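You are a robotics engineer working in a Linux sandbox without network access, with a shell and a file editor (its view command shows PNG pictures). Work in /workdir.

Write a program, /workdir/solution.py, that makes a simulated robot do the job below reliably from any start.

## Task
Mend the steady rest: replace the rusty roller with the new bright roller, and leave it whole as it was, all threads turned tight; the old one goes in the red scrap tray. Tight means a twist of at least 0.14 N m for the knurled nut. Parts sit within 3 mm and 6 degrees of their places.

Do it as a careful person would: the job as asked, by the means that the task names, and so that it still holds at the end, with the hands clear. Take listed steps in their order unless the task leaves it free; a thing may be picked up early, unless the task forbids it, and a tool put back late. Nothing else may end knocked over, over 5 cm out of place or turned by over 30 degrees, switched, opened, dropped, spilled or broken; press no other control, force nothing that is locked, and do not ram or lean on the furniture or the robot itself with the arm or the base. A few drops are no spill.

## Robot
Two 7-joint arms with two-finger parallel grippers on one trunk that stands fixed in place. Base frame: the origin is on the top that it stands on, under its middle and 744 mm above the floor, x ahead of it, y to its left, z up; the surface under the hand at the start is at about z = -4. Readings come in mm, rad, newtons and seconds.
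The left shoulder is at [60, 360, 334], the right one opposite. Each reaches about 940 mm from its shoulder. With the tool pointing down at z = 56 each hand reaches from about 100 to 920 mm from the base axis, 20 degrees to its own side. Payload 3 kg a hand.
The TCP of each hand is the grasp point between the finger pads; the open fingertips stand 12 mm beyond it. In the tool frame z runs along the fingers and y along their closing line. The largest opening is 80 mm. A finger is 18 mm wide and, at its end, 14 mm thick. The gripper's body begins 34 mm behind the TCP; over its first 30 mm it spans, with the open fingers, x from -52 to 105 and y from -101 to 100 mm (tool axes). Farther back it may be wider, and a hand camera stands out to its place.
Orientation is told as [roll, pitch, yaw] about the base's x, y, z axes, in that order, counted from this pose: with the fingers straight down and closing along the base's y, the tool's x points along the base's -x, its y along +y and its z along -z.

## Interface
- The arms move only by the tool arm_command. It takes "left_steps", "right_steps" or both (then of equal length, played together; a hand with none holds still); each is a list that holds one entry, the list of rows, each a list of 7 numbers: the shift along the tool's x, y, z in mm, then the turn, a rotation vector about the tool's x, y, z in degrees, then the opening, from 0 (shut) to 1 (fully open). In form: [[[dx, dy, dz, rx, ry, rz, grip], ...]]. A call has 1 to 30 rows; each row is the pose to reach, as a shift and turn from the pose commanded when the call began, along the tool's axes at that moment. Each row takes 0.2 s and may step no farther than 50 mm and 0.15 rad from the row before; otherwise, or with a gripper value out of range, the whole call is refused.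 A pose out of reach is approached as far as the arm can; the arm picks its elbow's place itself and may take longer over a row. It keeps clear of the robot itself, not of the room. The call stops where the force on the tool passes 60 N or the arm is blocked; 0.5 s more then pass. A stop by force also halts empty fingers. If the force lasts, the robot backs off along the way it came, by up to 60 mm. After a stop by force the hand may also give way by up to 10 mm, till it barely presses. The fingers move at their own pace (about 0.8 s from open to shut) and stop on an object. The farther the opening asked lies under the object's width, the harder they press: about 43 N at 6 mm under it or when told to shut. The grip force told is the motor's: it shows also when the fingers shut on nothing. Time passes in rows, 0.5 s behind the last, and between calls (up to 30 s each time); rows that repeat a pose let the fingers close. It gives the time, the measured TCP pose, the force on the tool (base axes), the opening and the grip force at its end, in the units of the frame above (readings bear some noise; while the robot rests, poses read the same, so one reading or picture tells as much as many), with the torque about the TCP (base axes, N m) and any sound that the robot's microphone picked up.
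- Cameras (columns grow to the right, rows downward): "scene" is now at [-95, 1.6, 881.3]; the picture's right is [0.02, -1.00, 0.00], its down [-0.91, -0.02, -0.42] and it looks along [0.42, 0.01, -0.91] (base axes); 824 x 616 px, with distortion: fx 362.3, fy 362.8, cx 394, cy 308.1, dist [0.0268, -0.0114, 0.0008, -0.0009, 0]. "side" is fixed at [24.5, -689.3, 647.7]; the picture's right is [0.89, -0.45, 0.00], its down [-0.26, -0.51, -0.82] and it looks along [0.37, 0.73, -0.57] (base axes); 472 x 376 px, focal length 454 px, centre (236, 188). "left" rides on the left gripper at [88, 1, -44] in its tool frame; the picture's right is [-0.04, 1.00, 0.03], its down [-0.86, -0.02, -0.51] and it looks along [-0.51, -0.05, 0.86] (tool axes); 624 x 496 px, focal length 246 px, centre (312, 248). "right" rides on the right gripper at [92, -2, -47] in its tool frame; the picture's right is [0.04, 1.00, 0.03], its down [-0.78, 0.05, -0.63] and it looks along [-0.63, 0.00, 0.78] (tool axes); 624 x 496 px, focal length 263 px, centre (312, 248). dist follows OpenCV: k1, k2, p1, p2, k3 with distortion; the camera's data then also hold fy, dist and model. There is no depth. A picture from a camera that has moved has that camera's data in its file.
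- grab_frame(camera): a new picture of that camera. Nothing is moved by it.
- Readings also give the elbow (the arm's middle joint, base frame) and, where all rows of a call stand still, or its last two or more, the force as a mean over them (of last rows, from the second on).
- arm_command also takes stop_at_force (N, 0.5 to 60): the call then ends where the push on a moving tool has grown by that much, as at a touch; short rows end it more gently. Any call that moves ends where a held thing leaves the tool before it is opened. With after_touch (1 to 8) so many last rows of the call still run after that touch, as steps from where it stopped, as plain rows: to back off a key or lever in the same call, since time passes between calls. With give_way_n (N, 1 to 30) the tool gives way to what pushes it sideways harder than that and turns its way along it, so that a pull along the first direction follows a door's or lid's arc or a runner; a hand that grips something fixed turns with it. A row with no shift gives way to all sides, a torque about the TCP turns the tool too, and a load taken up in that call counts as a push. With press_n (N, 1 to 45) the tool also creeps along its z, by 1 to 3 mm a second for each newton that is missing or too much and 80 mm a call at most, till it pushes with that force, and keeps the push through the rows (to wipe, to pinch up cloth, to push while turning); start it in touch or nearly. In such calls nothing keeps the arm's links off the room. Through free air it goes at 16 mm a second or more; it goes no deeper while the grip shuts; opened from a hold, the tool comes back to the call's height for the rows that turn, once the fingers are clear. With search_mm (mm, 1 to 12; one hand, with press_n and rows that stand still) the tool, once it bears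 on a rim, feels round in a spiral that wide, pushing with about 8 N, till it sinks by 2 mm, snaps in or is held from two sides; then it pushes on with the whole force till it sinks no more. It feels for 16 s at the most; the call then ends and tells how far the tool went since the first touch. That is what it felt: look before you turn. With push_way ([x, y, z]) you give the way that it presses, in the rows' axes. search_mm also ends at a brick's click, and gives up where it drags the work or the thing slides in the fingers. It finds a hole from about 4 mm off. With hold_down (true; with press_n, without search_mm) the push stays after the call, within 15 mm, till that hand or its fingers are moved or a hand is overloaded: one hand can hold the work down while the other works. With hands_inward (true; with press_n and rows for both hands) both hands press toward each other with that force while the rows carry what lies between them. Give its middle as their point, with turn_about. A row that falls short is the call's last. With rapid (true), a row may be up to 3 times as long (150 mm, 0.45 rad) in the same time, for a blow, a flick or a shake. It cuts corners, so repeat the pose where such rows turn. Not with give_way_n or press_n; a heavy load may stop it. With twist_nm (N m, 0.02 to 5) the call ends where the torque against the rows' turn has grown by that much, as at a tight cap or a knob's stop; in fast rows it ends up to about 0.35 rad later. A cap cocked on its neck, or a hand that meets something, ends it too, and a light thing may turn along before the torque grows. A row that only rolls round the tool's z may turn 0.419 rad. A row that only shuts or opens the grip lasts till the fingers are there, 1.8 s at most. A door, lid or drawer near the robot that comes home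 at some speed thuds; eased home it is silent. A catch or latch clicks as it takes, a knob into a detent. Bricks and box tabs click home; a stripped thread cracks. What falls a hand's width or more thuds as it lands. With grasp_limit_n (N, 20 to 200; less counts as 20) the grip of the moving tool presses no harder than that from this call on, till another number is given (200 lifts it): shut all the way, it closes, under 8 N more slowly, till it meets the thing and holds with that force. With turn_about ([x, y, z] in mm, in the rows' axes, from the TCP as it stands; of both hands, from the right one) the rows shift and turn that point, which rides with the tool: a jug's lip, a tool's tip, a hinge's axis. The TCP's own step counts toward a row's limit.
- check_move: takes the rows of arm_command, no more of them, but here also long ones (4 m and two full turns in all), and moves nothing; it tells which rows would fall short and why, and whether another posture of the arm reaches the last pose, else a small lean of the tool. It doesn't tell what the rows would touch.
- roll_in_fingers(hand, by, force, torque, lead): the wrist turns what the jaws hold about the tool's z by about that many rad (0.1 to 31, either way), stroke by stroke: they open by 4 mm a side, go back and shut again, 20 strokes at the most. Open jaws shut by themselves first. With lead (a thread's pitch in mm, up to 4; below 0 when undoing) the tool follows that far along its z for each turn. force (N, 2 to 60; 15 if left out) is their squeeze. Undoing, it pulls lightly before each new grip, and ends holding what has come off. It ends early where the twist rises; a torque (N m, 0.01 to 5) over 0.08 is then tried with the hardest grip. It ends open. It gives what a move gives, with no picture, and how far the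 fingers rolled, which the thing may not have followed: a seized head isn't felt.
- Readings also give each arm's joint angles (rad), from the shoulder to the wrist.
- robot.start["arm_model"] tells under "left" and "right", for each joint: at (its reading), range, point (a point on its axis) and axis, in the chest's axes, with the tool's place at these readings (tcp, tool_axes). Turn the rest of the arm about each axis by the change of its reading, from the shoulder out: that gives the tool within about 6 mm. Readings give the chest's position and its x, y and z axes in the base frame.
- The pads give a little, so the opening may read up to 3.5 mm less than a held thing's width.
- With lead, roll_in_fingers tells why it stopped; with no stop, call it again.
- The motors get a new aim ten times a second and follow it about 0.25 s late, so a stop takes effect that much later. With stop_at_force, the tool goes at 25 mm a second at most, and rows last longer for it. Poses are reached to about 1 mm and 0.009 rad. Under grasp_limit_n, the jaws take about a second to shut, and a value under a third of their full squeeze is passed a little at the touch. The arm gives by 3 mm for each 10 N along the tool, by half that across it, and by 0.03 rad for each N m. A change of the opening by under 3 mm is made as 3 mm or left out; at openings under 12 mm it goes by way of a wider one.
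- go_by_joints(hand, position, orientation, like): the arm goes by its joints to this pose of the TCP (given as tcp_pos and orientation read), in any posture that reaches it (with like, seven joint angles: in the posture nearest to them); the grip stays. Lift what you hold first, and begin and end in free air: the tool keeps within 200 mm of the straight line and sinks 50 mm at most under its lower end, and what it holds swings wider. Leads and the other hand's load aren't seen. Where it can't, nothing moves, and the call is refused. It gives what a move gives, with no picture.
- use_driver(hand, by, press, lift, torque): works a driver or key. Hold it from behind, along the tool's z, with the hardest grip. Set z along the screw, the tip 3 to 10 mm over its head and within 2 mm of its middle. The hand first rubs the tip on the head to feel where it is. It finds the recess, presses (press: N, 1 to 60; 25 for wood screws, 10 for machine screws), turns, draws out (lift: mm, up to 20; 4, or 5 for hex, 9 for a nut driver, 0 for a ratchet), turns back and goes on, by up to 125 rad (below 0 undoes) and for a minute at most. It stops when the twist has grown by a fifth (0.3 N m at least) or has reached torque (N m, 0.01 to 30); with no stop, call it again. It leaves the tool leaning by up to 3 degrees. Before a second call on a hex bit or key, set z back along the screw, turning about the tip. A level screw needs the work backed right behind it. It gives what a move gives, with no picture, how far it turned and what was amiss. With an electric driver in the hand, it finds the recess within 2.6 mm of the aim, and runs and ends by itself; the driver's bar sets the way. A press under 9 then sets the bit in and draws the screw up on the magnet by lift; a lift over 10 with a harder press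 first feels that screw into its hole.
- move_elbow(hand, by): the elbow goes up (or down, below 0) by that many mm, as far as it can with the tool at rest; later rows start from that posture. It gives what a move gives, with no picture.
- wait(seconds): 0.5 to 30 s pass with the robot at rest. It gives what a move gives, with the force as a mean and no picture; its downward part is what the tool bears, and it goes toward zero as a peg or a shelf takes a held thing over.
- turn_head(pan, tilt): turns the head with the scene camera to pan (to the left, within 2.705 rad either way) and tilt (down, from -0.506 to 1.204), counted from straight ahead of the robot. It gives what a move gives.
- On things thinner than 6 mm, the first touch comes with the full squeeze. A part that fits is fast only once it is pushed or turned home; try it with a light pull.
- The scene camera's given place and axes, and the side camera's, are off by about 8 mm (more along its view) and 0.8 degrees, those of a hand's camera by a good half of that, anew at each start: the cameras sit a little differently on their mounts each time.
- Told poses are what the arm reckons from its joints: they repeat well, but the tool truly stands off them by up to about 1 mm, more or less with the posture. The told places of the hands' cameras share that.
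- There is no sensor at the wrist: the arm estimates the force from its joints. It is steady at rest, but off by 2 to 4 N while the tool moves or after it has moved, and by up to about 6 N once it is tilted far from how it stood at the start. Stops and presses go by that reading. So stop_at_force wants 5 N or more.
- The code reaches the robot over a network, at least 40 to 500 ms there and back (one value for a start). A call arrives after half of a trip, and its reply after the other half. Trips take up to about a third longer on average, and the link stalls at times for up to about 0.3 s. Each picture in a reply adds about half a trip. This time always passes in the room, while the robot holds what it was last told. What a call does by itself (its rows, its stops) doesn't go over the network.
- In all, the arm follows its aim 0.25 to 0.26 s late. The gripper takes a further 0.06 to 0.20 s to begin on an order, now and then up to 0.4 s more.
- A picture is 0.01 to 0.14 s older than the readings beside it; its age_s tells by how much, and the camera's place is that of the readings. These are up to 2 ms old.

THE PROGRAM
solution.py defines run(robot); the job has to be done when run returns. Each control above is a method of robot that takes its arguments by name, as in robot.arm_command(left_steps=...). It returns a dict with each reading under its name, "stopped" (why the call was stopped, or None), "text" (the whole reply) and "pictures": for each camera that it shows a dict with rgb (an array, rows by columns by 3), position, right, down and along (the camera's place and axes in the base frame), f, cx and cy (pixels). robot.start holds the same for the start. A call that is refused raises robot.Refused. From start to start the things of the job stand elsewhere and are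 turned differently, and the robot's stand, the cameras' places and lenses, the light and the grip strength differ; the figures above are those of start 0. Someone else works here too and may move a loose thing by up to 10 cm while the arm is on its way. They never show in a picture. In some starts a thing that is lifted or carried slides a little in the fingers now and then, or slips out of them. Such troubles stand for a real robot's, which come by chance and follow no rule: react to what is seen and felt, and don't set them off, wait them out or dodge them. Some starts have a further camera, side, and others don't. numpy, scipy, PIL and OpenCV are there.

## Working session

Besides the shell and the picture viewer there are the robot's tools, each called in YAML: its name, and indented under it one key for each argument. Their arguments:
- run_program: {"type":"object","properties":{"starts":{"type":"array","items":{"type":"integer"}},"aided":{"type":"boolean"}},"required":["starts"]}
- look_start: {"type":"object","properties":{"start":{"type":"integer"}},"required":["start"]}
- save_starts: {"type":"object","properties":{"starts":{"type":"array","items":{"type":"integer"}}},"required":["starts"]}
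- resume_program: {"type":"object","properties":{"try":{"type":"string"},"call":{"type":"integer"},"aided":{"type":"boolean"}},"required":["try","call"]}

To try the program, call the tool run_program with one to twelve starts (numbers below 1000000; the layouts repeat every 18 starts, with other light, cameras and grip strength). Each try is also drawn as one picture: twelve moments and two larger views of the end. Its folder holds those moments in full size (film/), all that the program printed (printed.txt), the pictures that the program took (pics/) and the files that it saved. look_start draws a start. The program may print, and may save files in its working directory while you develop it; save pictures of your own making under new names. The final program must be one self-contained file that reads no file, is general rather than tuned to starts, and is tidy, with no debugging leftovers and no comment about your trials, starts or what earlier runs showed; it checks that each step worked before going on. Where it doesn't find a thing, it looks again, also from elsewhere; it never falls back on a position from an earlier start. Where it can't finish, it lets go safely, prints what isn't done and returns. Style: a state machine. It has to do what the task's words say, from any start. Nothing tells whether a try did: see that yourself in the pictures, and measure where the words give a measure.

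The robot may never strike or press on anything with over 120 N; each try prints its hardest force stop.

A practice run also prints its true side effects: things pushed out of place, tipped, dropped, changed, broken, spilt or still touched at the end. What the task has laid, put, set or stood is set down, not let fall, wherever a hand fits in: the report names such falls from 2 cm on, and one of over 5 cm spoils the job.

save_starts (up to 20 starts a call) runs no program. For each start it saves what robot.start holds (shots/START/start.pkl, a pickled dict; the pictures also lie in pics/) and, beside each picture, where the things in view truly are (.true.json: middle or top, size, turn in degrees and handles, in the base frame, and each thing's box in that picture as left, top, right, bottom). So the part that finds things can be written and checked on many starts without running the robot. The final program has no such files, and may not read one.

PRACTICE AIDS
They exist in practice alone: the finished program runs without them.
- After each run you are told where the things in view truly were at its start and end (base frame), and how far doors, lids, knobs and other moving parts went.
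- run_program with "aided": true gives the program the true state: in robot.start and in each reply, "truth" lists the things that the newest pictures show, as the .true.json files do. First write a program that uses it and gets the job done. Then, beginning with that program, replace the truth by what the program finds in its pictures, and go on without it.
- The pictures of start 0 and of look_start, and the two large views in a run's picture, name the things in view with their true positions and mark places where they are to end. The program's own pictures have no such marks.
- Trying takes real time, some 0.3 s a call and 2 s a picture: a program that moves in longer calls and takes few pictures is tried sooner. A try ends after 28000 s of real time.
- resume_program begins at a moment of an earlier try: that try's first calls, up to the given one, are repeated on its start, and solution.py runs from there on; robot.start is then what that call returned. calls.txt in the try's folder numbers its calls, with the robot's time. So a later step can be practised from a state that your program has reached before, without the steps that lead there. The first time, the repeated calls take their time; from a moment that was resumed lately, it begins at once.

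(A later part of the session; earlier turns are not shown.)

```bash
cd /workdir && cat > tr.py <<'E'
import json,glob,pickle
def truth(i):
    out=[]
    for f in sorted(glob.glob(f'shots/{i}/pics/*.true.json')):
        for t in json.load(open(f))['things']:
            t=dict(t); t.pop('box',None)
            if t not in out: out.append(t)
    return out
if __name__=='__main__':
  for i in range(18):
    s=pickle.load(open(f'shots/{i}/start.pkl','rb'))
    print('==',i,s['left_tcp_pos'],s['right_tcp_pos'],s['head pan, tilt'],list(s['pictures']),s['chest position'])
    for t in sorted(truth(i),key=lambda t:t['name']):
        if 'centre' in t: print('  ',t['name'],t['centre'],t['size'],t['yaw'],t['tilt'],t['foot_top_z'])
E
python3 tr.py
```

```text
== 0 [485.9, 233.3, 344.2] [498.3, -180.4, 323.6] [0.024, 1.136] ['scene', 'right', 'left', 'side'] [-0.2, 0.1, 333.9]
   bright roller [277.0, 40.0, 43.0] [43.0, 43.0, 19.0] -87.0 0 [33.0, 52.0]
   bright roller [481.0, 302.0, 6.0] [43.0, 43.0, 19.0] -124.0 0 [-4.0, 16.0]
   bright roller [351.0, 88.0, 43.0] [43.0, 43.0, 19.0] -87.0 0 [33.0, 52.0]
   knurled nut [277.0, 40.0, 70.0] [26.0, 26.0, 14.0] -87.0 0 [63.0, 77.0]
   knurled nut [356.0, 1.0, 71.0] [26.0, 26.0, 14.0] -140.0 0 [64.0, 78.0]
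   knurled nut [351.0, 88.0, 70.0] [26.0, 26.0, 14.0] -87.0 0 [63.0, 77.0]
   leaflet [632.0, 194.0, 131.0] [428.0, 196.0, 270.0] -91.0 0 [-4.0, 267.0]
   oilstone [624.0, -400.0, 17.0] [124.0, 41.0, 22.0] -53.0 90 [-4.0, 37.0]
   red scrap tray [257.0, -222.0, 11.0] [151.0, 119.0, 30.0] -71.0 0 [-4.0, 26.0]
   rusty roller [356.0, 1.0, 43.0] [43.0, 43.0, 19.0] -87.0 0 [33.0, 52.0]
   steady rest [325.0, 43.0, 36.0] [252.0, 269.0, 79.0] -87.0 0 [-4.0, 75.0]
   thrust collar [277.0, 40.0, 58.0] [30.0, 30.0, 11.0] -87.0 0 [52.0, 63.0]
   thrust collar [356.0, 1.0, 58.0] [30.0, 30.0, 11.0] -87.0 0 [52.0, 63.0]
   thrust collar [351.0, 88.0, 58.0] [30.0, 30.0, 11.0] -87.0 0 [52.0, 63.0]
== 1 [503.5, 307.6, 253.7] [587.2, -175.0, 285.0] [-0.087, 1.103] ['scene', 'right', 'left', 'side'] [0.0, -0.1, 334.1]
   bright roller [311.0, 64.0, 38.0] [38.0, 38.0, 17.0] -101.0 0 [29.0, 47.0]
   bright roller [323.0, 262.0, 6.0] [38.0, 38.0, 17.0] 26.0 0 [-3.0, 14.0]
   bright roller [385.0, 89.0, 38.0] [38.0, 38.0, 17.0] -101.0 0 [29.0, 47.0]
   knurled nut [311.0, 64.0, 63.0] [23.0, 23.0, 12.0] -101.0 0 [56.0, 69.0]
   knurled nut [369.0, 13.0, 63.0] [23.0, 23.0, 12.0] 71.0 0 [57.0, 69.0]
   knurled nut [385.0, 89.0, 63.0] [23.0, 23.0, 12.0] -101.0 0 [56.0, 69.0]
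   leaflet [648.0, 104.0, 141.0] [455.0, 209.0, 287.0] -95.0 0 [-3.0, 284.0]
   marker pen [719.0, 531.0, 6.0] [135.0, 20.0, 19.0] -78.0 0 [-3.0, 16.0]
   oilstone [678.0, -497.0, 9.0] [126.0, 42.0, 23.0] -50.0 0 [-3.0, 20.0]
   red scrap tray [315.0, -237.0, 11.0] [157.0, 115.0, 29.0] -101.0 0 [-3.0, 26.0]
   rusty roller [369.0, 13.0, 38.0] [38.0, 38.0, 17.0] -101.0 0 [29.0, 47.0]
   steady rest [352.0, 56.0, 32.0] [223.0, 238.0, 70.0] -101.0 0 [-3.0, 67.0]
   thrust collar [311.0, 64.0, 51.0] [27.0, 27.0, 10.0] -101.0 0 [47.0, 56.0]
   thrust collar [369.0, 13.0, 51.0] [27.0, 27.0, 10.0] -101.0 0 [47.0, 56.0]
   thrust collar [385.0, 89.0, 51.0] [27.0, 27.0, 10.0] -101.0 0 [47.0, 56.0]
== 2 [548.9, 110.6, 263.3] [517.5, -339.2, 272.4] [-0.157, 1.063] ['scene', 'right', 'left', 'side'] [-0.1, 0.1, 334.1]
   bright roller [207.0, 0.0, 39.0] [43.0, 43.0, 19.0] -88.0 0 [30.0, 49.0]
   bright roller [164.0, 143.0, 3.0] [43.0, 43.0, 19.0] 95.0 0 [-7.0, 13.0]
   bright roller [281.0, 45.0, 39.0] [43.0, 43.0, 19.0] -88.0 0 [30.0, 49.0]
   knurled nut [207.0, 0.0, 67.0] [26.0, 26.0, 14.0] -88.0 0 [60.0, 74.0]
   knurled nut [284.0, -42.0, 68.0] [26.0, 26.0, 14.0] 100.0 0 [61.0, 75.0]
   knurled nut [281.0, 45.0, 67.0] [26.0, 26.0, 14.0] -88.0 0 [60.0, 74.0]
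   leaflet [563.0, 1.0, 126.0] [419.0, 192.0, 265.0] -84.0 0 [-7.0, 258.0]
   marker pen [505.0, 399.0, 2.0] [144.0, 22.0, 17.0] -95.0 0 [-7.0, 10.0]
   oilstone [571.0, -456.0, 4.0] [122.0, 41.0, 21.0] -49.0 0 [-7.0, 15.0]
   red scrap tray [218.0, -314.0, 9.0] [146.0, 110.0, 32.0] -90.0 0 [-7.0, 25.0]
   rusty roller [284.0, -42.0, 39.0] [43.0, 43.0, 19.0] -88.0 0 [30.0, 49.0]
   steady rest [254.0, 1.0, 32.0] [250.0, 267.0, 78.0] -88.0 0 [-7.0, 72.0]
   thrust collar [207.0, 0.0, 54.0] [30.0, 30.0, 11.0] -88.0 0 [49.0, 60.0]
   thrust collar [284.0, -42.0, 54.0] [30.0, 30.0, 11.0] -88.0 0 [49.0, 60.0]
   thrust collar [281.0, 45.0, 54.0] [30.0, 30.0, 11.0] -88.0 0 [49.0, 60.0]
== 3 [509.2, 232.7, 350.7] [502.3, -138.0, 306.6] [0.012, 1.183] ['scene', 'right', 'left', 'side'] [-0.1, 0.1, 334.0]
   bright roller [231.0, 40.0, 39.0] [41.0, 41.0, 18.0] -86.0 0 [30.0, 49.0]
   bright roller [204.0, 204.0, 5.0] [41.0, 41.0, 18.0] 119.0 0 [-5.0, 14.0]
   bright roller [301.0, 86.0, 39.0] [41.0, 41.0, 18.0] -86.0 0 [30.0, 49.0]
   knurled nut [231.0, 40.0, 66.0] [25.0, 25.0, 13.0] -86.0 0 [59.0, 72.0]
   knurled nut [306.0, 3.0, 67.0] [25.0, 25.0, 13.0] 36.0 0 [61.0, 74.0]
   knurled nut [301.0, 86.0, 66.0] [25.0, 25.0, 13.0] -86.0 0 [59.0, 72.0]
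   leaflet [548.0, 17.0, 132.0] [434.0, 199.0, 274.0] -89.0 0 [-5.0, 270.0]
   red scrap tray [240.0, -250.0, 11.0] [152.0, 117.0, 32.0] -99.0 0 [-5.0, 27.0]
   rusty roller [306.0, 3.0, 39.0] [41.0, 41.0, 18.0] -86.0 0 [30.0, 49.0]
   steady rest [276.0, 43.0, 33.0] [239.0, 256.0, 75.0] -86.0 0 [-5.0, 70.0]
   thrust collar [231.0, 40.0, 54.0] [29.0, 29.0, 10.0] -86.0 0 [49.0, 59.0]
   thrust collar [306.0, 3.0, 54.0] [29.0, 29.0, 10.0] -86.0 0 [49.0, 59.0]
   thrust collar [301.0, 86.0, 54.0] [29.0, 29.0, 10.0] -86.0 0 [49.0, 59.0]
== 4 [525.6, 192.7, 342.4] [616.8, -189.5, 317.5] [-0.15, 1.159] ['scene', 'right', 'left', 'side'] [-0.1, -0.1, 333.9]
   bright roller [249.0, 33.0, 37.0] [41.0, 41.0, 18.0] -90.0 0 [28.0, 47.0]
   bright roller [246.0, 221.0, 3.0] [41.0, 41.0, 18.0] -173.0 0 [-6.0, 12.0]
   bright roller [321.0, 75.0, 37.0] [41.0, 41.0, 18.0] -90.0 0 [28.0, 47.0]
   knurled nut [249.0, 33.0, 64.0] [25.0, 25.0, 13.0] -90.0 0 [57.0, 70.0]
   knurled nut [322.0, -9.0, 64.0] [25.0, 25.0, 13.0] 87.0 0 [58.0, 71.0]
   knurled nut [321.0, 75.0, 64.0] [25.0, 25.0, 13.0] -90.0 0 [57.0, 70.0]
   leaflet [555.0, 47.0, 130.0] [433.0, 198.0, 273.0] -89.0 0 [-6.0, 267.0]
   marker pen [507.0, 450.0, 3.0] [144.0, 22.0, 19.0] -82.0 0 [-6.0, 13.0]
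   oilstone [653.0, -505.0, 5.0] [123.0, 41.0, 23.0] -129.0 0 [-6.0, 17.0]
   rusty roller [322.0, -9.0, 37.0] [41.0, 41.0, 18.0] -90.0 0 [28.0, 47.0]
   steady rest [294.0, 33.0, 31.0] [239.0, 255.0, 75.0] -90.0 0 [-6.0, 68.0]
   thrust collar [249.0, 33.0, 52.0] [29.0, 29.0, 10.0] -90.0 0 [47.0, 57.0]
   thrust collar [322.0, -9.0, 52.0] [29.0, 29.0, 10.0] -90.0 0 [47.0, 57.0]
   thrust collar [321.0, 75.0, 52.0] [29.0, 29.0, 10.0] -90.0 0 [47.0, 57.0]
== 5 [518.2, 427.4, 285.1] [540.4, -89.1, 350.8] [-0.042, 1.121] ['scene', 'right', 'left', 'side'] [-0.1, 0.2, 333.9]
   bright roller [283.0, 55.0, 41.0] [43.0, 43.0, 19.0] -86.0 0 [32.0, 51.0]
   bright roller [307.0, 334.0, 5.0] [43.0, 43.0, 19.0] -64.0 0 [-5.0, 15.0]
   bright roller [355.0, 104.0, 41.0] [43.0, 43.0, 19.0] -86.0 0 [32.0, 51.0]
   knurled nut [283.0, 55.0, 69.0] [26.0, 26.0, 14.0] -86.0 0 [62.0, 76.0]
   knurled nut [361.0, 17.0, 69.0] [26.0, 26.0, 14.0] -86.0 0 [62.0, 76.0]
   knurled nut [355.0, 104.0, 69.0] [26.0, 26.0, 14.0] -86.0 0 [62.0, 76.0]
   leaflet [616.0, 17.0, 136.0] [445.0, 204.0, 281.0] -93.0 0 [-5.0, 277.0]
   marker pen [662.0, 561.0, 4.0] [135.0, 20.0, 17.0] -114.0 0 [-5.0, 12.0]
   red scrap tray [287.0, -189.0, 10.0] [153.0, 104.0, 30.0] -85.0 0 [-5.0, 25.0]
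   rusty roller [361.0, 17.0, 41.0] [43.0, 43.0, 19.0] -86.0 0 [32.0, 51.0]
   steady rest [330.0, 58.0, 34.0] [251.0, 268.0, 78.0] -86.0 0 [-5.0, 74.0]
   thrust collar [283.0, 55.0, 56.0] [30.0, 30.0, 11.0] -86.0 0 [51.0, 62.0]
   thrust collar [361.0, 17.0, 56.0] [30.0, 30.0, 11.0] -86.0 0 [51.0, 62.0]
   thrust collar [355.0, 104.0, 56.0] [30.0, 30.0, 11.0] -86.0 0 [51.0, 62.0]
== 6 [468.5, 480.8, 298.5] [485.4, -7.8, 284.0] [0.262, 1.187] ['scene', 'right', 'left', 'side'] [0.2, 0.1, 334.0]
   bright roller [236.0, 95.0, 39.0] [41.0, 41.0, 18.0] -90.0 0 [30.0, 49.0]
   bright roller [239.0, 341.0, 4.0] [41.0, 41.0, 18.0] -62.0 0 [-5.0, 14.0]
   bright roller [309.0, 136.0, 39.0] [41.0, 41.0, 18.0] -90.0 0 [30.0, 49.0]
   knurled nut [236.0, 95.0, 66.0] [25.0, 25.0, 13.0] -90.0 0 [59.0, 72.0]
   knurled nut [309.0, 53.0, 66.0] [25.0, 25.0, 13.0] -90.0 0 [59.0, 72.0]
   knurled nut [309.0, 136.0, 66.0] [25.0, 25.0, 13.0] -90.0 0 [59.0, 72.0]
   leaflet [561.0, 15.0, 122.0] [402.0, 184.0, 254.0] -87.0 0 [-5.0, 249.0]
   marker pen [608.0, 556.0, 4.0] [126.0, 19.0, 18.0] -46.0 0 [-5.0, 13.0]
   red scrap tray [254.0, -186.0, 11.0] [153.0, 114.0, 32.0] -90.0 0 [-5.0, 27.0]
   rusty roller [309.0, 53.0, 39.0] [41.0, 41.0, 18.0] -90.0 0 [30.0, 49.0]
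   steady rest [282.0, 95.0, 33.0] [240.0, 256.0, 75.0] -90.0 0 [-5.0, 70.0]
   thrust collar [236.0, 95.0, 54.0] [29.0, 29.0, 10.0] -90.0 0 [49.0, 59.0]
   thrust collar [309.0, 53.0, 54.0] [29.0, 29.0, 10.0] -90.0 0 [49.0, 59.0]
   thrust collar [309.0, 136.0, 54.0] [29.0, 29.0, 10.0] -90.0 0 [49.0, 59.0]
== 7 [487.7, 166.1, 325.2] [473.7, -223.4, 288.3] [-0.145, 1.201] ['scene', 'right', 'left', 'side'] [0.0, 0.1, 334.0]
   bright roller [222.0, -10.0, 40.0] [41.0, 41.0, 18.0] -85.0 0 [31.0, 49.0]
   bright roller [217.0, 288.0, 5.0] [41.0, 41.0, 18.0] -72.0 0 [-4.0, 15.0]
   bright roller [290.0, 39.0, 40.0] [41.0, 41.0, 18.0] -85.0 0 [31.0, 49.0]
   knurled nut [222.0, -10.0, 67.0] [25.0, 25.0, 13.0] -85.0 0 [60.0, 73.0]
   knurled nut [298.0, -45.0, 67.0] [25.0, 25.0, 13.0] 120.0 0 [61.0, 74.0]
   knurled nut [290.0, 39.0, 67.0] [25.0, 25.0, 13.0] -85.0 0 [60.0, 73.0]
   leaflet [522.0, -9.0, 119.0] [388.0, 178.0, 245.0] -77.0 0 [-4.0, 241.0]
   oilstone [580.0, -486.0, 15.0] [111.0, 37.0, 22.0] -84.0 90 [-4.0, 33.0]
   red scrap tray [247.0, -251.0, 11.0] [147.0, 111.0, 30.0] -83.0 0 [-4.0, 26.0]
   rusty roller [298.0, -45.0, 40.0] [41.0, 41.0, 18.0] -85.0 0 [31.0, 49.0]
   steady rest [267.0, -6.0, 34.0] [240.0, 257.0, 75.0] -85.0 0 [-4.0, 71.0]
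   thrust collar [222.0, -10.0, 55.0] [29.0, 29.0, 10.0] -85.0 0 [49.0, 60.0]
   thrust collar [298.0, -45.0, 55.0] [29.0, 29.0, 10.0] -85.0 0 [49.0, 60.0]
   thrust collar [290.0, 39.0, 55.0] [29.0, 29.0, 10.0] -85.0 0 [49.0, 60.0]
== 8 [663.9, 169.5, 337.4] [498.7, -315.8, 264.2] [0.002, 1.124] ['scene', 'right', 'left', 'side'] [0.0, -0.0, 334.0]
   bright roller [298.0, -60.0, 41.0] [38.0, 38.0, 17.0] -82.0 0 [33.0, 50.0]
   bright roller [242.0, 254.0, 9.0] [38.0, 38.0, 17.0] -112.0 0 [0.0, 17.0]
   bright roller [359.0, -11.0, 41.0] [38.0, 38.0, 17.0] -82.0 0 [33.0, 50.0]
   knurled nut [298.0, -60.0, 66.0] [23.0, 23.0, 12.0] -82.0 0 [60.0, 72.0]
   knurled nut [371.0, -89.0, 66.0] [23.0, 23.0, 12.0] -82.0 0 [60.0, 72.0]
   knurled nut [359.0, -11.0, 66.0] [23.0, 23.0, 12.0] -82.0 0 [60.0, 72.0]
   leaflet [596.0, -71.0, 130.0] [413.0, 189.0, 261.0] -90.0 0 [0.0, 261.0]
   marker pen [640.0, 379.0, 9.0] [134.0, 20.0, 18.0] -13.0 0 [0.0, 18.0]
   oilstone [661.0, -539.0, 10.0] [114.0, 38.0, 20.0] -118.0 0 [0.0, 20.0]
   red scrap tray [275.0, -334.0, 16.0] [161.0, 102.0, 32.0] -97.0 0 [0.0, 32.0]
   rusty roller [371.0, -89.0, 41.0] [38.0, 38.0, 17.0] -82.0 0 [33.0, 50.0]
   steady rest [340.0, -54.0, 35.0] [224.0, 240.0, 70.0] -82.0 0 [0.0, 70.0]
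   thrust collar [298.0, -60.0, 55.0] [27.0, 27.0, 10.0] -82.0 0 [50.0, 59.0]
   thrust collar [371.0, -89.0, 55.0] [27.0, 27.0, 10.0] -82.0 0 [50.0, 59.0]
   thrust collar [359.0, -11.0, 55.0] [27.0, 27.0, 10.0] -82.0 0 [50.0, 59.0]
== 9 [493.5, 236.0, 318.4] [576.5, -112.9, 346.8] [-0.012, 1.127] ['scene', 'right', 'left', 'side'] [0.0, -0.1, 334.2]
   bright roller [281.0, 35.0, 42.0] [42.0, 42.0, 19.0] -92.0 0 [33.0, 51.0]
   bright roller [325.0, 327.0, 6.0] [42.0, 42.0, 19.0] 56.0 0 [-3.0, 16.0]
   bright roller [356.0, 76.0, 42.0] [42.0, 42.0, 19.0] -92.0 0 [33.0, 51.0]
   knurled nut [281.0, 35.0, 69.0] [25.0, 25.0, 14.0] -92.0 0 [62.0, 76.0]
   knurled nut [353.0, -9.0, 69.0] [25.0, 25.0, 14.0] -92.0 0 [62.0, 76.0]
   knurled nut [356.0, 76.0, 69.0] [25.0, 25.0, 14.0] -92.0 0 [62.0, 76.0]
   leaflet [577.0, -5.0, 125.0] [406.0, 186.0, 257.0] -94.0 0 [-3.0, 254.0]
   rusty roller [353.0, -9.0, 42.0] [42.0, 42.0, 19.0] -92.0 0 [33.0, 51.0]
   steady rest [327.0, 34.0, 35.0] [245.0, 262.0, 76.0] -92.0 0 [-3.0, 73.0]
   thrust collar [281.0, 35.0, 57.0] [29.0, 29.0, 10.0] -92.0 0 [51.0, 62.0]
   thrust collar [353.0, -9.0, 57.0] [29.0, 29.0, 10.0] -92.0 0 [51.0, 62.0]
   thrust collar [356.0, 76.0, 57.0] [29.0, 29.0, 10.0] -92.0 0 [51.0, 62.0]
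== 10 [516.6, 167.0, 347.9] [536.5, -229.8, 284.4] [-0.513, 0.939] ['scene', 'right', 'left', 'side'] [0.2, -0.0, 334.1]
   bright roller [312.0, 14.0, 43.0] [41.0, 41.0, 18.0] -83.0 0 [33.0, 52.0]
   bright roller [316.0, 185.0, 8.0] [41.0, 41.0, 18.0] -31.0 0 [-1.0, 17.0]
   bright roller [377.0, 65.0, 43.0] [41.0, 41.0, 18.0] -83.0 0 [33.0, 52.0]
   knurled nut [312.0, 14.0, 69.0] [24.0, 24.0, 13.0] -83.0 0 [62.0, 75.0]
   knurled nut [388.0, -17.0, 69.0] [24.0, 24.0, 13.0] -83.0 0 [62.0, 75.0]
   knurled nut [377.0, 65.0, 69.0] [24.0, 24.0, 13.0] -83.0 0 [62.0, 75.0]
   leaflet [656.0, 116.0, 139.0] [444.0, 204.0, 281.0] -92.0 0 [-1.0, 280.0]
   oilstone [643.0, -454.0, 10.0] [111.0, 37.0, 21.0] -89.0 0 [-1.0, 20.0]
   red scrap tray [336.0, -257.0, 15.0] [143.0, 113.0, 32.0] -81.0 0 [-1.0, 31.0]
   rusty roller [388.0, -17.0, 43.0] [41.0, 41.0, 18.0] -83.0 0 [33.0, 52.0]
   steady rest [356.0, 20.0, 36.0] [238.0, 254.0, 74.0] -83.0 0 [-1.0, 73.0]
   thrust collar [312.0, 14.0, 57.0] [28.0, 28.0, 10.0] -83.0 0 [52.0, 62.0]
   thrust collar [388.0, -17.0, 57.0] [28.0, 28.0, 10.0] -83.0 0 [52.0, 62.0]
   thrust collar [377.0, 65.0, 57.0] [28.0, 28.0, 10.0] -83.0 0 [52.0, 62.0]
== 11 [466.8, 362.8, 345.3] [479.7, -70.6, 309.5] [-0.077, 1.154] ['scene', 'right', 'left', 'side'] [0.0, 0.0, 334.0]
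   bright roller [186.0, 72.0, 41.0] [42.0, 42.0, 19.0] -82.0 0 [32.0, 51.0]
   bright roller [310.0, 258.0, 6.0] [42.0, 42.0, 19.0] 99.0 0 [-3.0, 15.0]
   bright roller [253.0, 125.0, 41.0] [42.0, 42.0, 19.0] -82.0 0 [32.0, 51.0]
   knurled nut [186.0, 72.0, 68.0] [25.0, 25.0, 14.0] -82.0 0 [61.0, 75.0]
   knurled nut [265.0, 41.0, 70.0] [25.0, 25.0, 14.0] -36.0 0 [63.0, 76.0]
   knurled nut [253.0, 125.0, 68.0] [25.0, 25.0, 14.0] -82.0 0 [61.0, 75.0]
   leaflet [509.0, 140.0, 123.0] [400.0, 184.0, 253.0] -92.0 0 [-3.0, 250.0]
   marker pen [486.0, 628.0, 6.0] [136.0, 20.0, 19.0] -26.0 0 [-3.0, 16.0]
   red scrap tray [193.0, -190.0, 11.0] [141.0, 103.0, 28.0] -89.0 0 [-3.0, 24.0]
   rusty roller [265.0, 41.0, 41.0] [42.0, 42.0, 19.0] -82.0 0 [32.0, 51.0]
   steady rest [232.0, 79.0, 35.0] [243.0, 260.0, 76.0] -82.0 0 [-3.0, 73.0]
   thrust collar [186.0, 72.0, 56.0] [29.0, 29.0, 10.0] -82.0 0 [51.0, 61.0]
   thrust collar [265.0, 41.0, 56.0] [29.0, 29.0, 10.0] -82.0 0 [51.0, 61.0]
   thrust collar [253.0, 125.0, 56.0] [29.0, 29.0, 10.0] -82.0 0 [51.0, 61.0]
== 12 [521.4, 342.2, 352.1] [611.5, -143.1, 348.4] [0.173, 1.112] ['scene', 'right', 'left', 'side'] [0.1, 0.2, 334.1]
   bright roller [296.0, 108.0, 34.0] [40.0, 40.0, 18.0] -99.0 0 [25.0, 43.0]
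   bright roller [225.0, 316.0, 0.0] [40.0, 40.0, 18.0] -162.0 0 [-9.0, 9.0]
   bright roller [372.0, 137.0, 34.0] [40.0, 40.0, 18.0] -99.0 0 [25.0, 43.0]
   knurled nut [296.0, 108.0, 60.0] [24.0, 24.0, 13.0] -99.0 0 [53.0, 66.0]
   knurled nut [359.0, 57.0, 60.0] [24.0, 24.0, 13.0] 115.0 0 [54.0, 67.0]
   knurled nut [372.0, 137.0, 60.0] [24.0, 24.0, 13.0] -99.0 0 [53.0, 66.0]
   leaflet [602.0, 8.0, 133.0] [448.0, 205.0, 283.0] -91.0 0 [-9.0, 274.0]
   marker pen [615.0, 519.0, 0.0] [130.0, 20.0, 18.0] -13.0 0 [-9.0, 9.0]
   oilstone [654.0, -360.0, 2.0] [115.0, 38.0, 21.0] -102.0 180 [-9.0, 12.0]
   rusty roller [359.0, 57.0, 34.0] [40.0, 40.0, 18.0] -99.0 0 [25.0, 43.0]
   thrust collar [296.0, 108.0, 48.0] [28.0, 28.0, 10.0] -99.0 0 [43.0, 53.0]
   thrust collar [359.0, 57.0, 48.0] [28.0, 28.0, 10.0] -99.0 0 [43.0, 53.0]
   thrust collar [372.0, 137.0, 48.0] [28.0, 28.0, 10.0] -99.0 0 [43.0, 53.0]
== 13 [572.1, 269.9, 293.2] [617.0, -148.6, 271.7] [0.014, 1.117] ['scene', 'right', 'left', 'side'] [-0.2, 0.1, 334.0]
   bright roller [297.0, 49.0, 45.0] [42.0, 42.0, 19.0] -97.0 0 [35.0, 54.0]
   bright roller [318.0, 342.0, 9.0] [42.0, 42.0, 19.0] -114.0 0 [0.0, 19.0]
   bright roller [376.0, 82.0, 45.0] [42.0, 42.0, 19.0] -97.0 0 [35.0, 54.0]
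   knurled nut [297.0, 49.0, 72.0] [25.0, 25.0, 14.0] -97.0 0 [65.0, 79.0]
   knurled nut [365.0, -3.0, 72.0] [25.0, 25.0, 14.0] -97.0 0 [65.0, 79.0]
   knurled nut [376.0, 82.0, 72.0] [25.0, 25.0, 14.0] -97.0 0 [65.0, 79.0]
   leaflet [621.0, 58.0, 138.0] [439.0, 201.0, 277.0] -97.0 0 [0.0, 277.0]
   marker pen [725.0, 450.0, 9.0] [129.0, 19.0, 19.0] -10.0 0 [0.0, 19.0]
   red scrap tray [267.0, -247.0, 15.0] [161.0, 104.0, 30.0] -97.0 0 [0.0, 30.0]
   rusty roller [365.0, -3.0, 45.0] [42.0, 42.0, 19.0] -97.0 0 [35.0, 54.0]
   steady rest [343.0, 43.0, 38.0] [246.0, 263.0, 77.0] -97.0 0 [0.0, 76.0]
   thrust collar [297.0, 49.0, 60.0] [29.0, 29.0, 11.0] -97.0 0 [54.0, 65.0]
   thrust collar [365.0, -3.0, 60.0] [29.0, 29.0, 11.0] -97.0 0 [54.0, 65.0]
   thrust collar [376.0, 82.0, 60.0] [29.0, 29.0, 11.0] -97.0 0 [54.0, 65.0]
== 14 [513.2, 223.2, 264.6] [624.9, -197.2, 338.1] [-0.068, 1.14] ['scene', 'right', 'left', 'side'] [-0.2, -0.0, 334.0]
   bright roller [319.0, 49.0, 36.0] [42.0, 42.0, 19.0] -88.0 0 [26.0, 45.0]
   bright roller [203.0, 221.0, 0.0] [42.0, 42.0, 19.0] -148.0 0 [-9.0, 10.0]
   bright roller [391.0, 94.0, 36.0] [42.0, 42.0, 19.0] -88.0 0 [26.0, 45.0]
   knurled nut [319.0, 49.0, 63.0] [25.0, 25.0, 14.0] -88.0 0 [56.0, 69.0]
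   knurled nut [394.0, 9.0, 63.0] [25.0, 25.0, 14.0] 52.0 0 [56.0, 70.0]
   knurled nut [391.0, 94.0, 63.0] [25.0, 25.0, 14.0] -88.0 0 [56.0, 69.0]
   leaflet [651.0, -32.0, 114.0] [389.0, 179.0, 246.0] -76.0 0 [-9.0, 237.0]
   marker pen [647.0, 472.0, -1.0] [134.0, 20.0, 17.0] -3.0 0 [-9.0, 7.0]
   oilstone [731.0, -443.0, 1.0] [126.0, 42.0, 21.0] -67.0 0 [-9.0, 12.0]
   red scrap tray [340.0, -264.0, 7.0] [158.0, 110.0, 32.0] -86.0 0 [-9.0, 23.0]
   rusty roller [394.0, 9.0, 36.0] [42.0, 42.0, 19.0] -88.0 0 [26.0, 45.0]
   steady rest [365.0, 50.0, 29.0] [244.0, 261.0, 76.0] -88.0 0 [-9.0, 67.0]
   thrust collar [319.0, 49.0, 50.0] [29.0, 29.0, 10.0] -88.0 0 [45.0, 56.0]
   thrust collar [394.0, 9.0, 50.0] [29.0, 29.0, 10.0] -88.0 0 [45.0, 56.0]
   thrust collar [391.0, 94.0, 50.0] [29.0, 29.0, 10.0] -88.0 0 [45.0, 56.0]
== 15 [518.9, 262.3, 286.2] [620.5, -153.3, 287.2] [-0.194, 1.126] ['scene', 'right', 'left', 'side'] [-0.0, 0.0, 334.0]
   bright roller [271.0, 54.0, 33.0] [39.0, 39.0, 18.0] -85.0 0 [24.0, 41.0]
   bright roller [53.0, 208.0, -1.0] [39.0, 39.0, 18.0] -84.0 0 [-10.0, 8.0]
   bright roller [336.0, 100.0, 33.0] [39.0, 39.0, 18.0] -85.0 0 [24.0, 41.0]
   knurled nut [271.0, 54.0, 58.0] [24.0, 24.0, 13.0] -85.0 0 [52.0, 64.0]
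   knurled nut [343.0, 20.0, 60.0] [24.0, 24.0, 13.0] 54.0 0 [53.0, 66.0]
   knurled nut [336.0, 100.0, 58.0] [24.0, 24.0, 13.0] -85.0 0 [52.0, 64.0]
   leaflet [583.0, 184.0, 132.0] [448.0, 205.0, 283.0] -85.0 0 [-10.0, 273.0]
   marker pen [634.0, 558.0, -1.0] [139.0, 21.0, 17.0] -71.0 0 [-10.0, 8.0]
   oilstone [639.0, -343.0, 1.0] [117.0, 39.0, 21.0] -35.0 0 [-10.0, 11.0]
   red scrap tray [301.0, -198.0, 4.0] [159.0, 110.0, 28.0] -80.0 0 [-10.0, 18.0]
   rusty roller [343.0, 20.0, 33.0] [39.0, 39.0, 18.0] -85.0 0 [24.0, 41.0]
   steady rest [314.0, 58.0, 26.0] [229.0, 245.0, 72.0] -85.0 0 [-10.0, 62.0]
   thrust collar [271.0, 54.0, 46.0] [27.0, 27.0, 10.0] -85.0 0 [41.0, 51.0]
   thrust collar [343.0, 20.0, 46.0] [27.0, 27.0, 10.0] -85.0 0 [41.0, 51.0]
   thrust collar [336.0, 100.0, 46.0] [27.0, 27.0, 10.0] -85.0 0 [41.0, 51.0]
== 16 [468.3, 253.5, 354.5] [633.1, -280.8, 302.2] [0.035, 1.171] ['scene', 'right', 'left', 'side'] [-0.2, 0.0, 334.1]
   bright roller [234.0, 13.0, 40.0] [42.0, 42.0, 19.0] -85.0 0 [31.0, 50.0]
   bright roller [191.0, 210.0, 5.0] [42.0, 42.0, 19.0] 174.0 0 [-5.0, 14.0]
   bright roller [305.0, 61.0, 40.0] [42.0, 42.0, 19.0] -85.0 0 [31.0, 50.0]
   knurled nut [234.0, 13.0, 67.0] [25.0, 25.0, 14.0] -85.0 0 [61.0, 74.0]
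   knurled nut [312.0, -24.0, 70.0] [25.0, 25.0, 14.0] -141.0 0 [63.0, 77.0]
   knurled nut [305.0, 61.0, 67.0] [25.0, 25.0, 14.0] -85.0 0 [61.0, 74.0]
   leaflet [541.0, 145.0, 129.0] [424.0, 194.0, 268.0] -92.0 0 [-5.0, 263.0]
   oilstone [643.0, -470.0, 6.0] [116.0, 39.0, 21.0] -116.0 0 [-5.0, 16.0]
   rusty roller [312.0, -24.0, 40.0] [42.0, 42.0, 19.0] -85.0 0 [31.0, 50.0]
   steady rest [280.0, 16.0, 33.0] [245.0, 262.0, 77.0] -85.0 0 [-5.0, 72.0]
   thrust collar [234.0, 13.0, 55.0] [29.0, 29.0, 10.0] -85.0 0 [50.0, 60.0]
   thrust collar [312.0, -24.0, 55.0] [29.0, 29.0, 10.0] -85.0 0 [50.0, 60.0]
   thrust collar [305.0, 61.0, 55.0] [29.0, 29.0, 10.0] -85.0 0 [50.0, 60.0]
== 17 [345.5, 501.3, 273.6] [587.2, 33.8, 333.3] [0.042, 1.066] ['scene', 'right', 'left', 'side'] [-0.1, 0.0, 333.9]
   bright roller [212.0, 158.0, 43.0] [43.0, 43.0, 19.0] -104.0 0 [34.0, 53.0]
   bright roller [310.0, 418.0, 7.0] [43.0, 43.0, 19.0] 131.0 0 [-3.0, 16.0]
   bright roller [296.0, 183.0, 43.0] [43.0, 43.0, 19.0] -104.0 0 [34.0, 53.0]
   knurled nut [212.0, 158.0, 71.0] [26.0, 26.0, 14.0] -104.0 0 [64.0, 78.0]
   knurled nut [275.0, 97.0, 71.0] [26.0, 26.0, 14.0] -104.0 0 [64.0, 78.0]
   knurled nut [296.0, 183.0, 71.0] [26.0, 26.0, 14.0] -104.0 0 [64.0, 78.0]
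   leaflet [532.0, 120.0, 130.0] [422.0, 194.0, 267.0] -83.0 0 [-3.0, 264.0]
   marker pen [500.0, 658.0, 6.0] [138.0, 21.0, 19.0] -23.0 0 [-3.0, 16.0]
   rusty roller [275.0, 97.0, 43.0] [43.0, 43.0, 19.0] -104.0 0 [34.0, 53.0]
   steady rest [258.0, 147.0, 36.0] [252.0, 270.0, 79.0] -104.0 0 [-3.0, 76.0]
   thrust collar [212.0, 158.0, 58.0] [30.0, 30.0, 11.0] -104.0 0 [53.0, 64.0]
   thrust collar [275.0, 97.0, 58.0] [30.0, 30.0, 11.0] -104.0 0 [53.0, 64.0]
   thrust collar [296.0, 183.0, 58.0] [30.0, 30.0, 11.0] -104.0 0 [53.0, 64.0]
```

```bash
cd /workdir && mkdir -p my && python3 -c "
import pickle,numpy as np,cv2
from PIL import Image
ims=[]
for i in range(18):
    s=pickle.load(open(f'shots/{i}/start.pkl','rb'))
    im=s['pictures']['scene']['rgb'].copy()
    print(i,{c:(p['rgb'].shape,p['f'],p.get('dist')) for c,p in s['pictures'].items()})
    im=cv2.resize(im,(824,616))[60:500,100:724].copy()
    cv2.putText(im,str(i),(10,30),0,1,(255,255,0),2)
    ims.append(im)
for k in range(2):
    Image.fromarray(np.vstack([np.hstack(ims[k*9+r*3:k*9+r*3+3]) for r in range(3)])).save(f'my/m{k}.png')
"
```

```text
0 {'scene': ((616, 824, 3), 362.3, array([ 0.0268, -0.0114,  0.0008, -0.0009,  0.    ])), 'right': ((496, 624, 3), 263.1, None), 'left': ((496, 624, 3), 245.5, None), 'side': ((376, 472, 3), 453.9, None)}
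1 {'scene': ((616, 824, 3), 427.8, array([-0.0171, -0.0061,  0.0006, -0.0006,  0.    ])), 'right': ((496, 624, 3), 222.8, None), 'left': ((496, 624, 3), 250.8, None), 'side': ((376, 472, 3), 422.9, None)}
2 {'scene': ((616, 824, 3), 319.2, array([-0.0124,  0.0226, -0.0013,  0.0004,  0.    ])), 'right': ((496, 624, 3), 266.8, None), 'left': ((496, 624, 3), 231.1, None), 'side': ((376, 472, 3), 433.9, None)}
3 {'scene': ((616, 824, 3), 315.1, array([ 0.0431,  0.0023,  0.0012, -0.0005,  0.    ])), 'right': ((496, 624, 3), 254.6, None), 'left': ((496, 624, 3), 256.2, None), 'side': ((376, 472, 3), 516.5, None)}
4 {'scene': ((616, 824, 3), 429.2, array([ 0.0192, -0.0088, -0.0005, -0.0021,  0.    ])), 'right': ((496, 624, 3), 272.0, None), 'left': ((496, 624, 3), 220.8, None), 'side': ((376, 472, 3), 449.6, None)}
5 {'scene': ((616, 824, 3), 325.5, array([ 0.0407, -0.0017,  0.0015, -0.0002,  0.    ])), 'right': ((496, 624, 3), 257.9, None), 'left': ((496, 624, 3), 266.4, None), 'side': ((376, 472, 3), 420.5, None)}
6 {'scene': ((616, 824, 3), 403.7, array([-0.0175, -0.0033,  0.0007,  0.0007,  0.    ])), 'right': ((496, 624, 3), 267.7, None), 'left': ((496, 624, 3), 234.2, None), 'side': ((376, 472, 3), 487.1, None)}
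7 {'scene': ((616, 824, 3), 400.2, array([ 0.0319, -0.0122,  0.0001, -0.0002,  0.    ])), 'right': ((496, 624, 3), 234.2, None), 'left': ((496, 624, 3), 270.4, None), 'side': ((376, 472, 3), 411.0, None)}
8 {'scene': ((616, 824, 3), 387.9, array([ 0.0086, -0.0052,  0.0013,  0.0013,  0.    ])), 'right': ((496, 624, 3), 219.0, None), 'left': ((496, 624, 3), 218.4, None), 'side': ((376, 472, 3), 457.1, None)}
9 {'scene': ((616, 824, 3), 463.6, array([-0.0183,  0.0025, -0.0003,  0.0006,  0.    ])), 'right': ((496, 624, 3), 222.0, None), 'left': ((496, 624, 3), 217.0, None), 'side': ((376, 472, 3), 387.7, None)}
10 {'scene': ((616, 824, 3), 318.1, array([ 0.0232,  0.0012, -0.    ,  0.0002,  0.    ])), 'right': ((496, 624, 3), 244.4, None), 'left': ((496, 624, 3), 219.4, None), 'side': ((376, 472, 3), 488.7, None)}
11 {'scene': ((616, 824, 3), 354.3, array([ 0.0417, -0.0096,  0.0003, -0.0001,  0.    ])), 'right': ((496, 624, 3), 245.1, None), 'left': ((496, 624, 3), 242.0, None), 'side': ((376, 472, 3), 463.5, None)}
12 {'scene': ((616, 824, 3), 345.7, array([ 0.0261, -0.0208,  0.0004, -0.0001,  0.    ])), 'right': ((496, 624, 3), 223.1, None), 'left': ((496, 624, 3), 260.5, None), 'side': ((376, 472, 3), 516.5, None)}
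13 {'scene': ((616, 824, 3), 427.0, array([-0.0061,  0.0004, -0.0003, -0.0002,  0.    ])), 'right': ((496, 624, 3), 230.9, None), 'left': ((496, 624, 3), 267.5, None), 'side': ((376, 472, 3), 473.8, None)}
14 {'scene': ((616, 824, 3), 402.0, array([-0.0263,  0.0084, -0.001 , -0.001 ,  0.    ])), 'right': ((496, 624, 3), 224.1, None), 'left': ((496, 624, 3), 226.9, None), 'side': ((376, 472, 3), 451.2, None)}
15 {'scene': ((616, 824, 3), 405.9, array([ 0.0292, -0.0138,  0.0003, -0.0004,  0.    ])), 'right': ((496, 624, 3), 248.5, None), 'left': ((496, 624, 3), 257.8, None), 'side': ((376, 472, 3), 432.8, None)}
16 {'scene': ((616, 824, 3), 345.9, array([ 0.0413, -0.0187,  0.0019, -0.0005,  0.    ])), 'right': ((496, 624, 3), 257.3, None), 'left': ((496, 624, 3), 247.0, None), 'side': ((376, 472, 3), 428.7, None)}
17 {'scene': ((616, 824, 3), 340.9, array([ 0.0361, -0.0125, -0.0002, -0.0015,  0.    ])), 'right': ((496, 624, 3), 241.2, None), 'left': ((496, 624, 3), 215.2, None), 'side': ((376, 472, 3), 436.8, None)}
```

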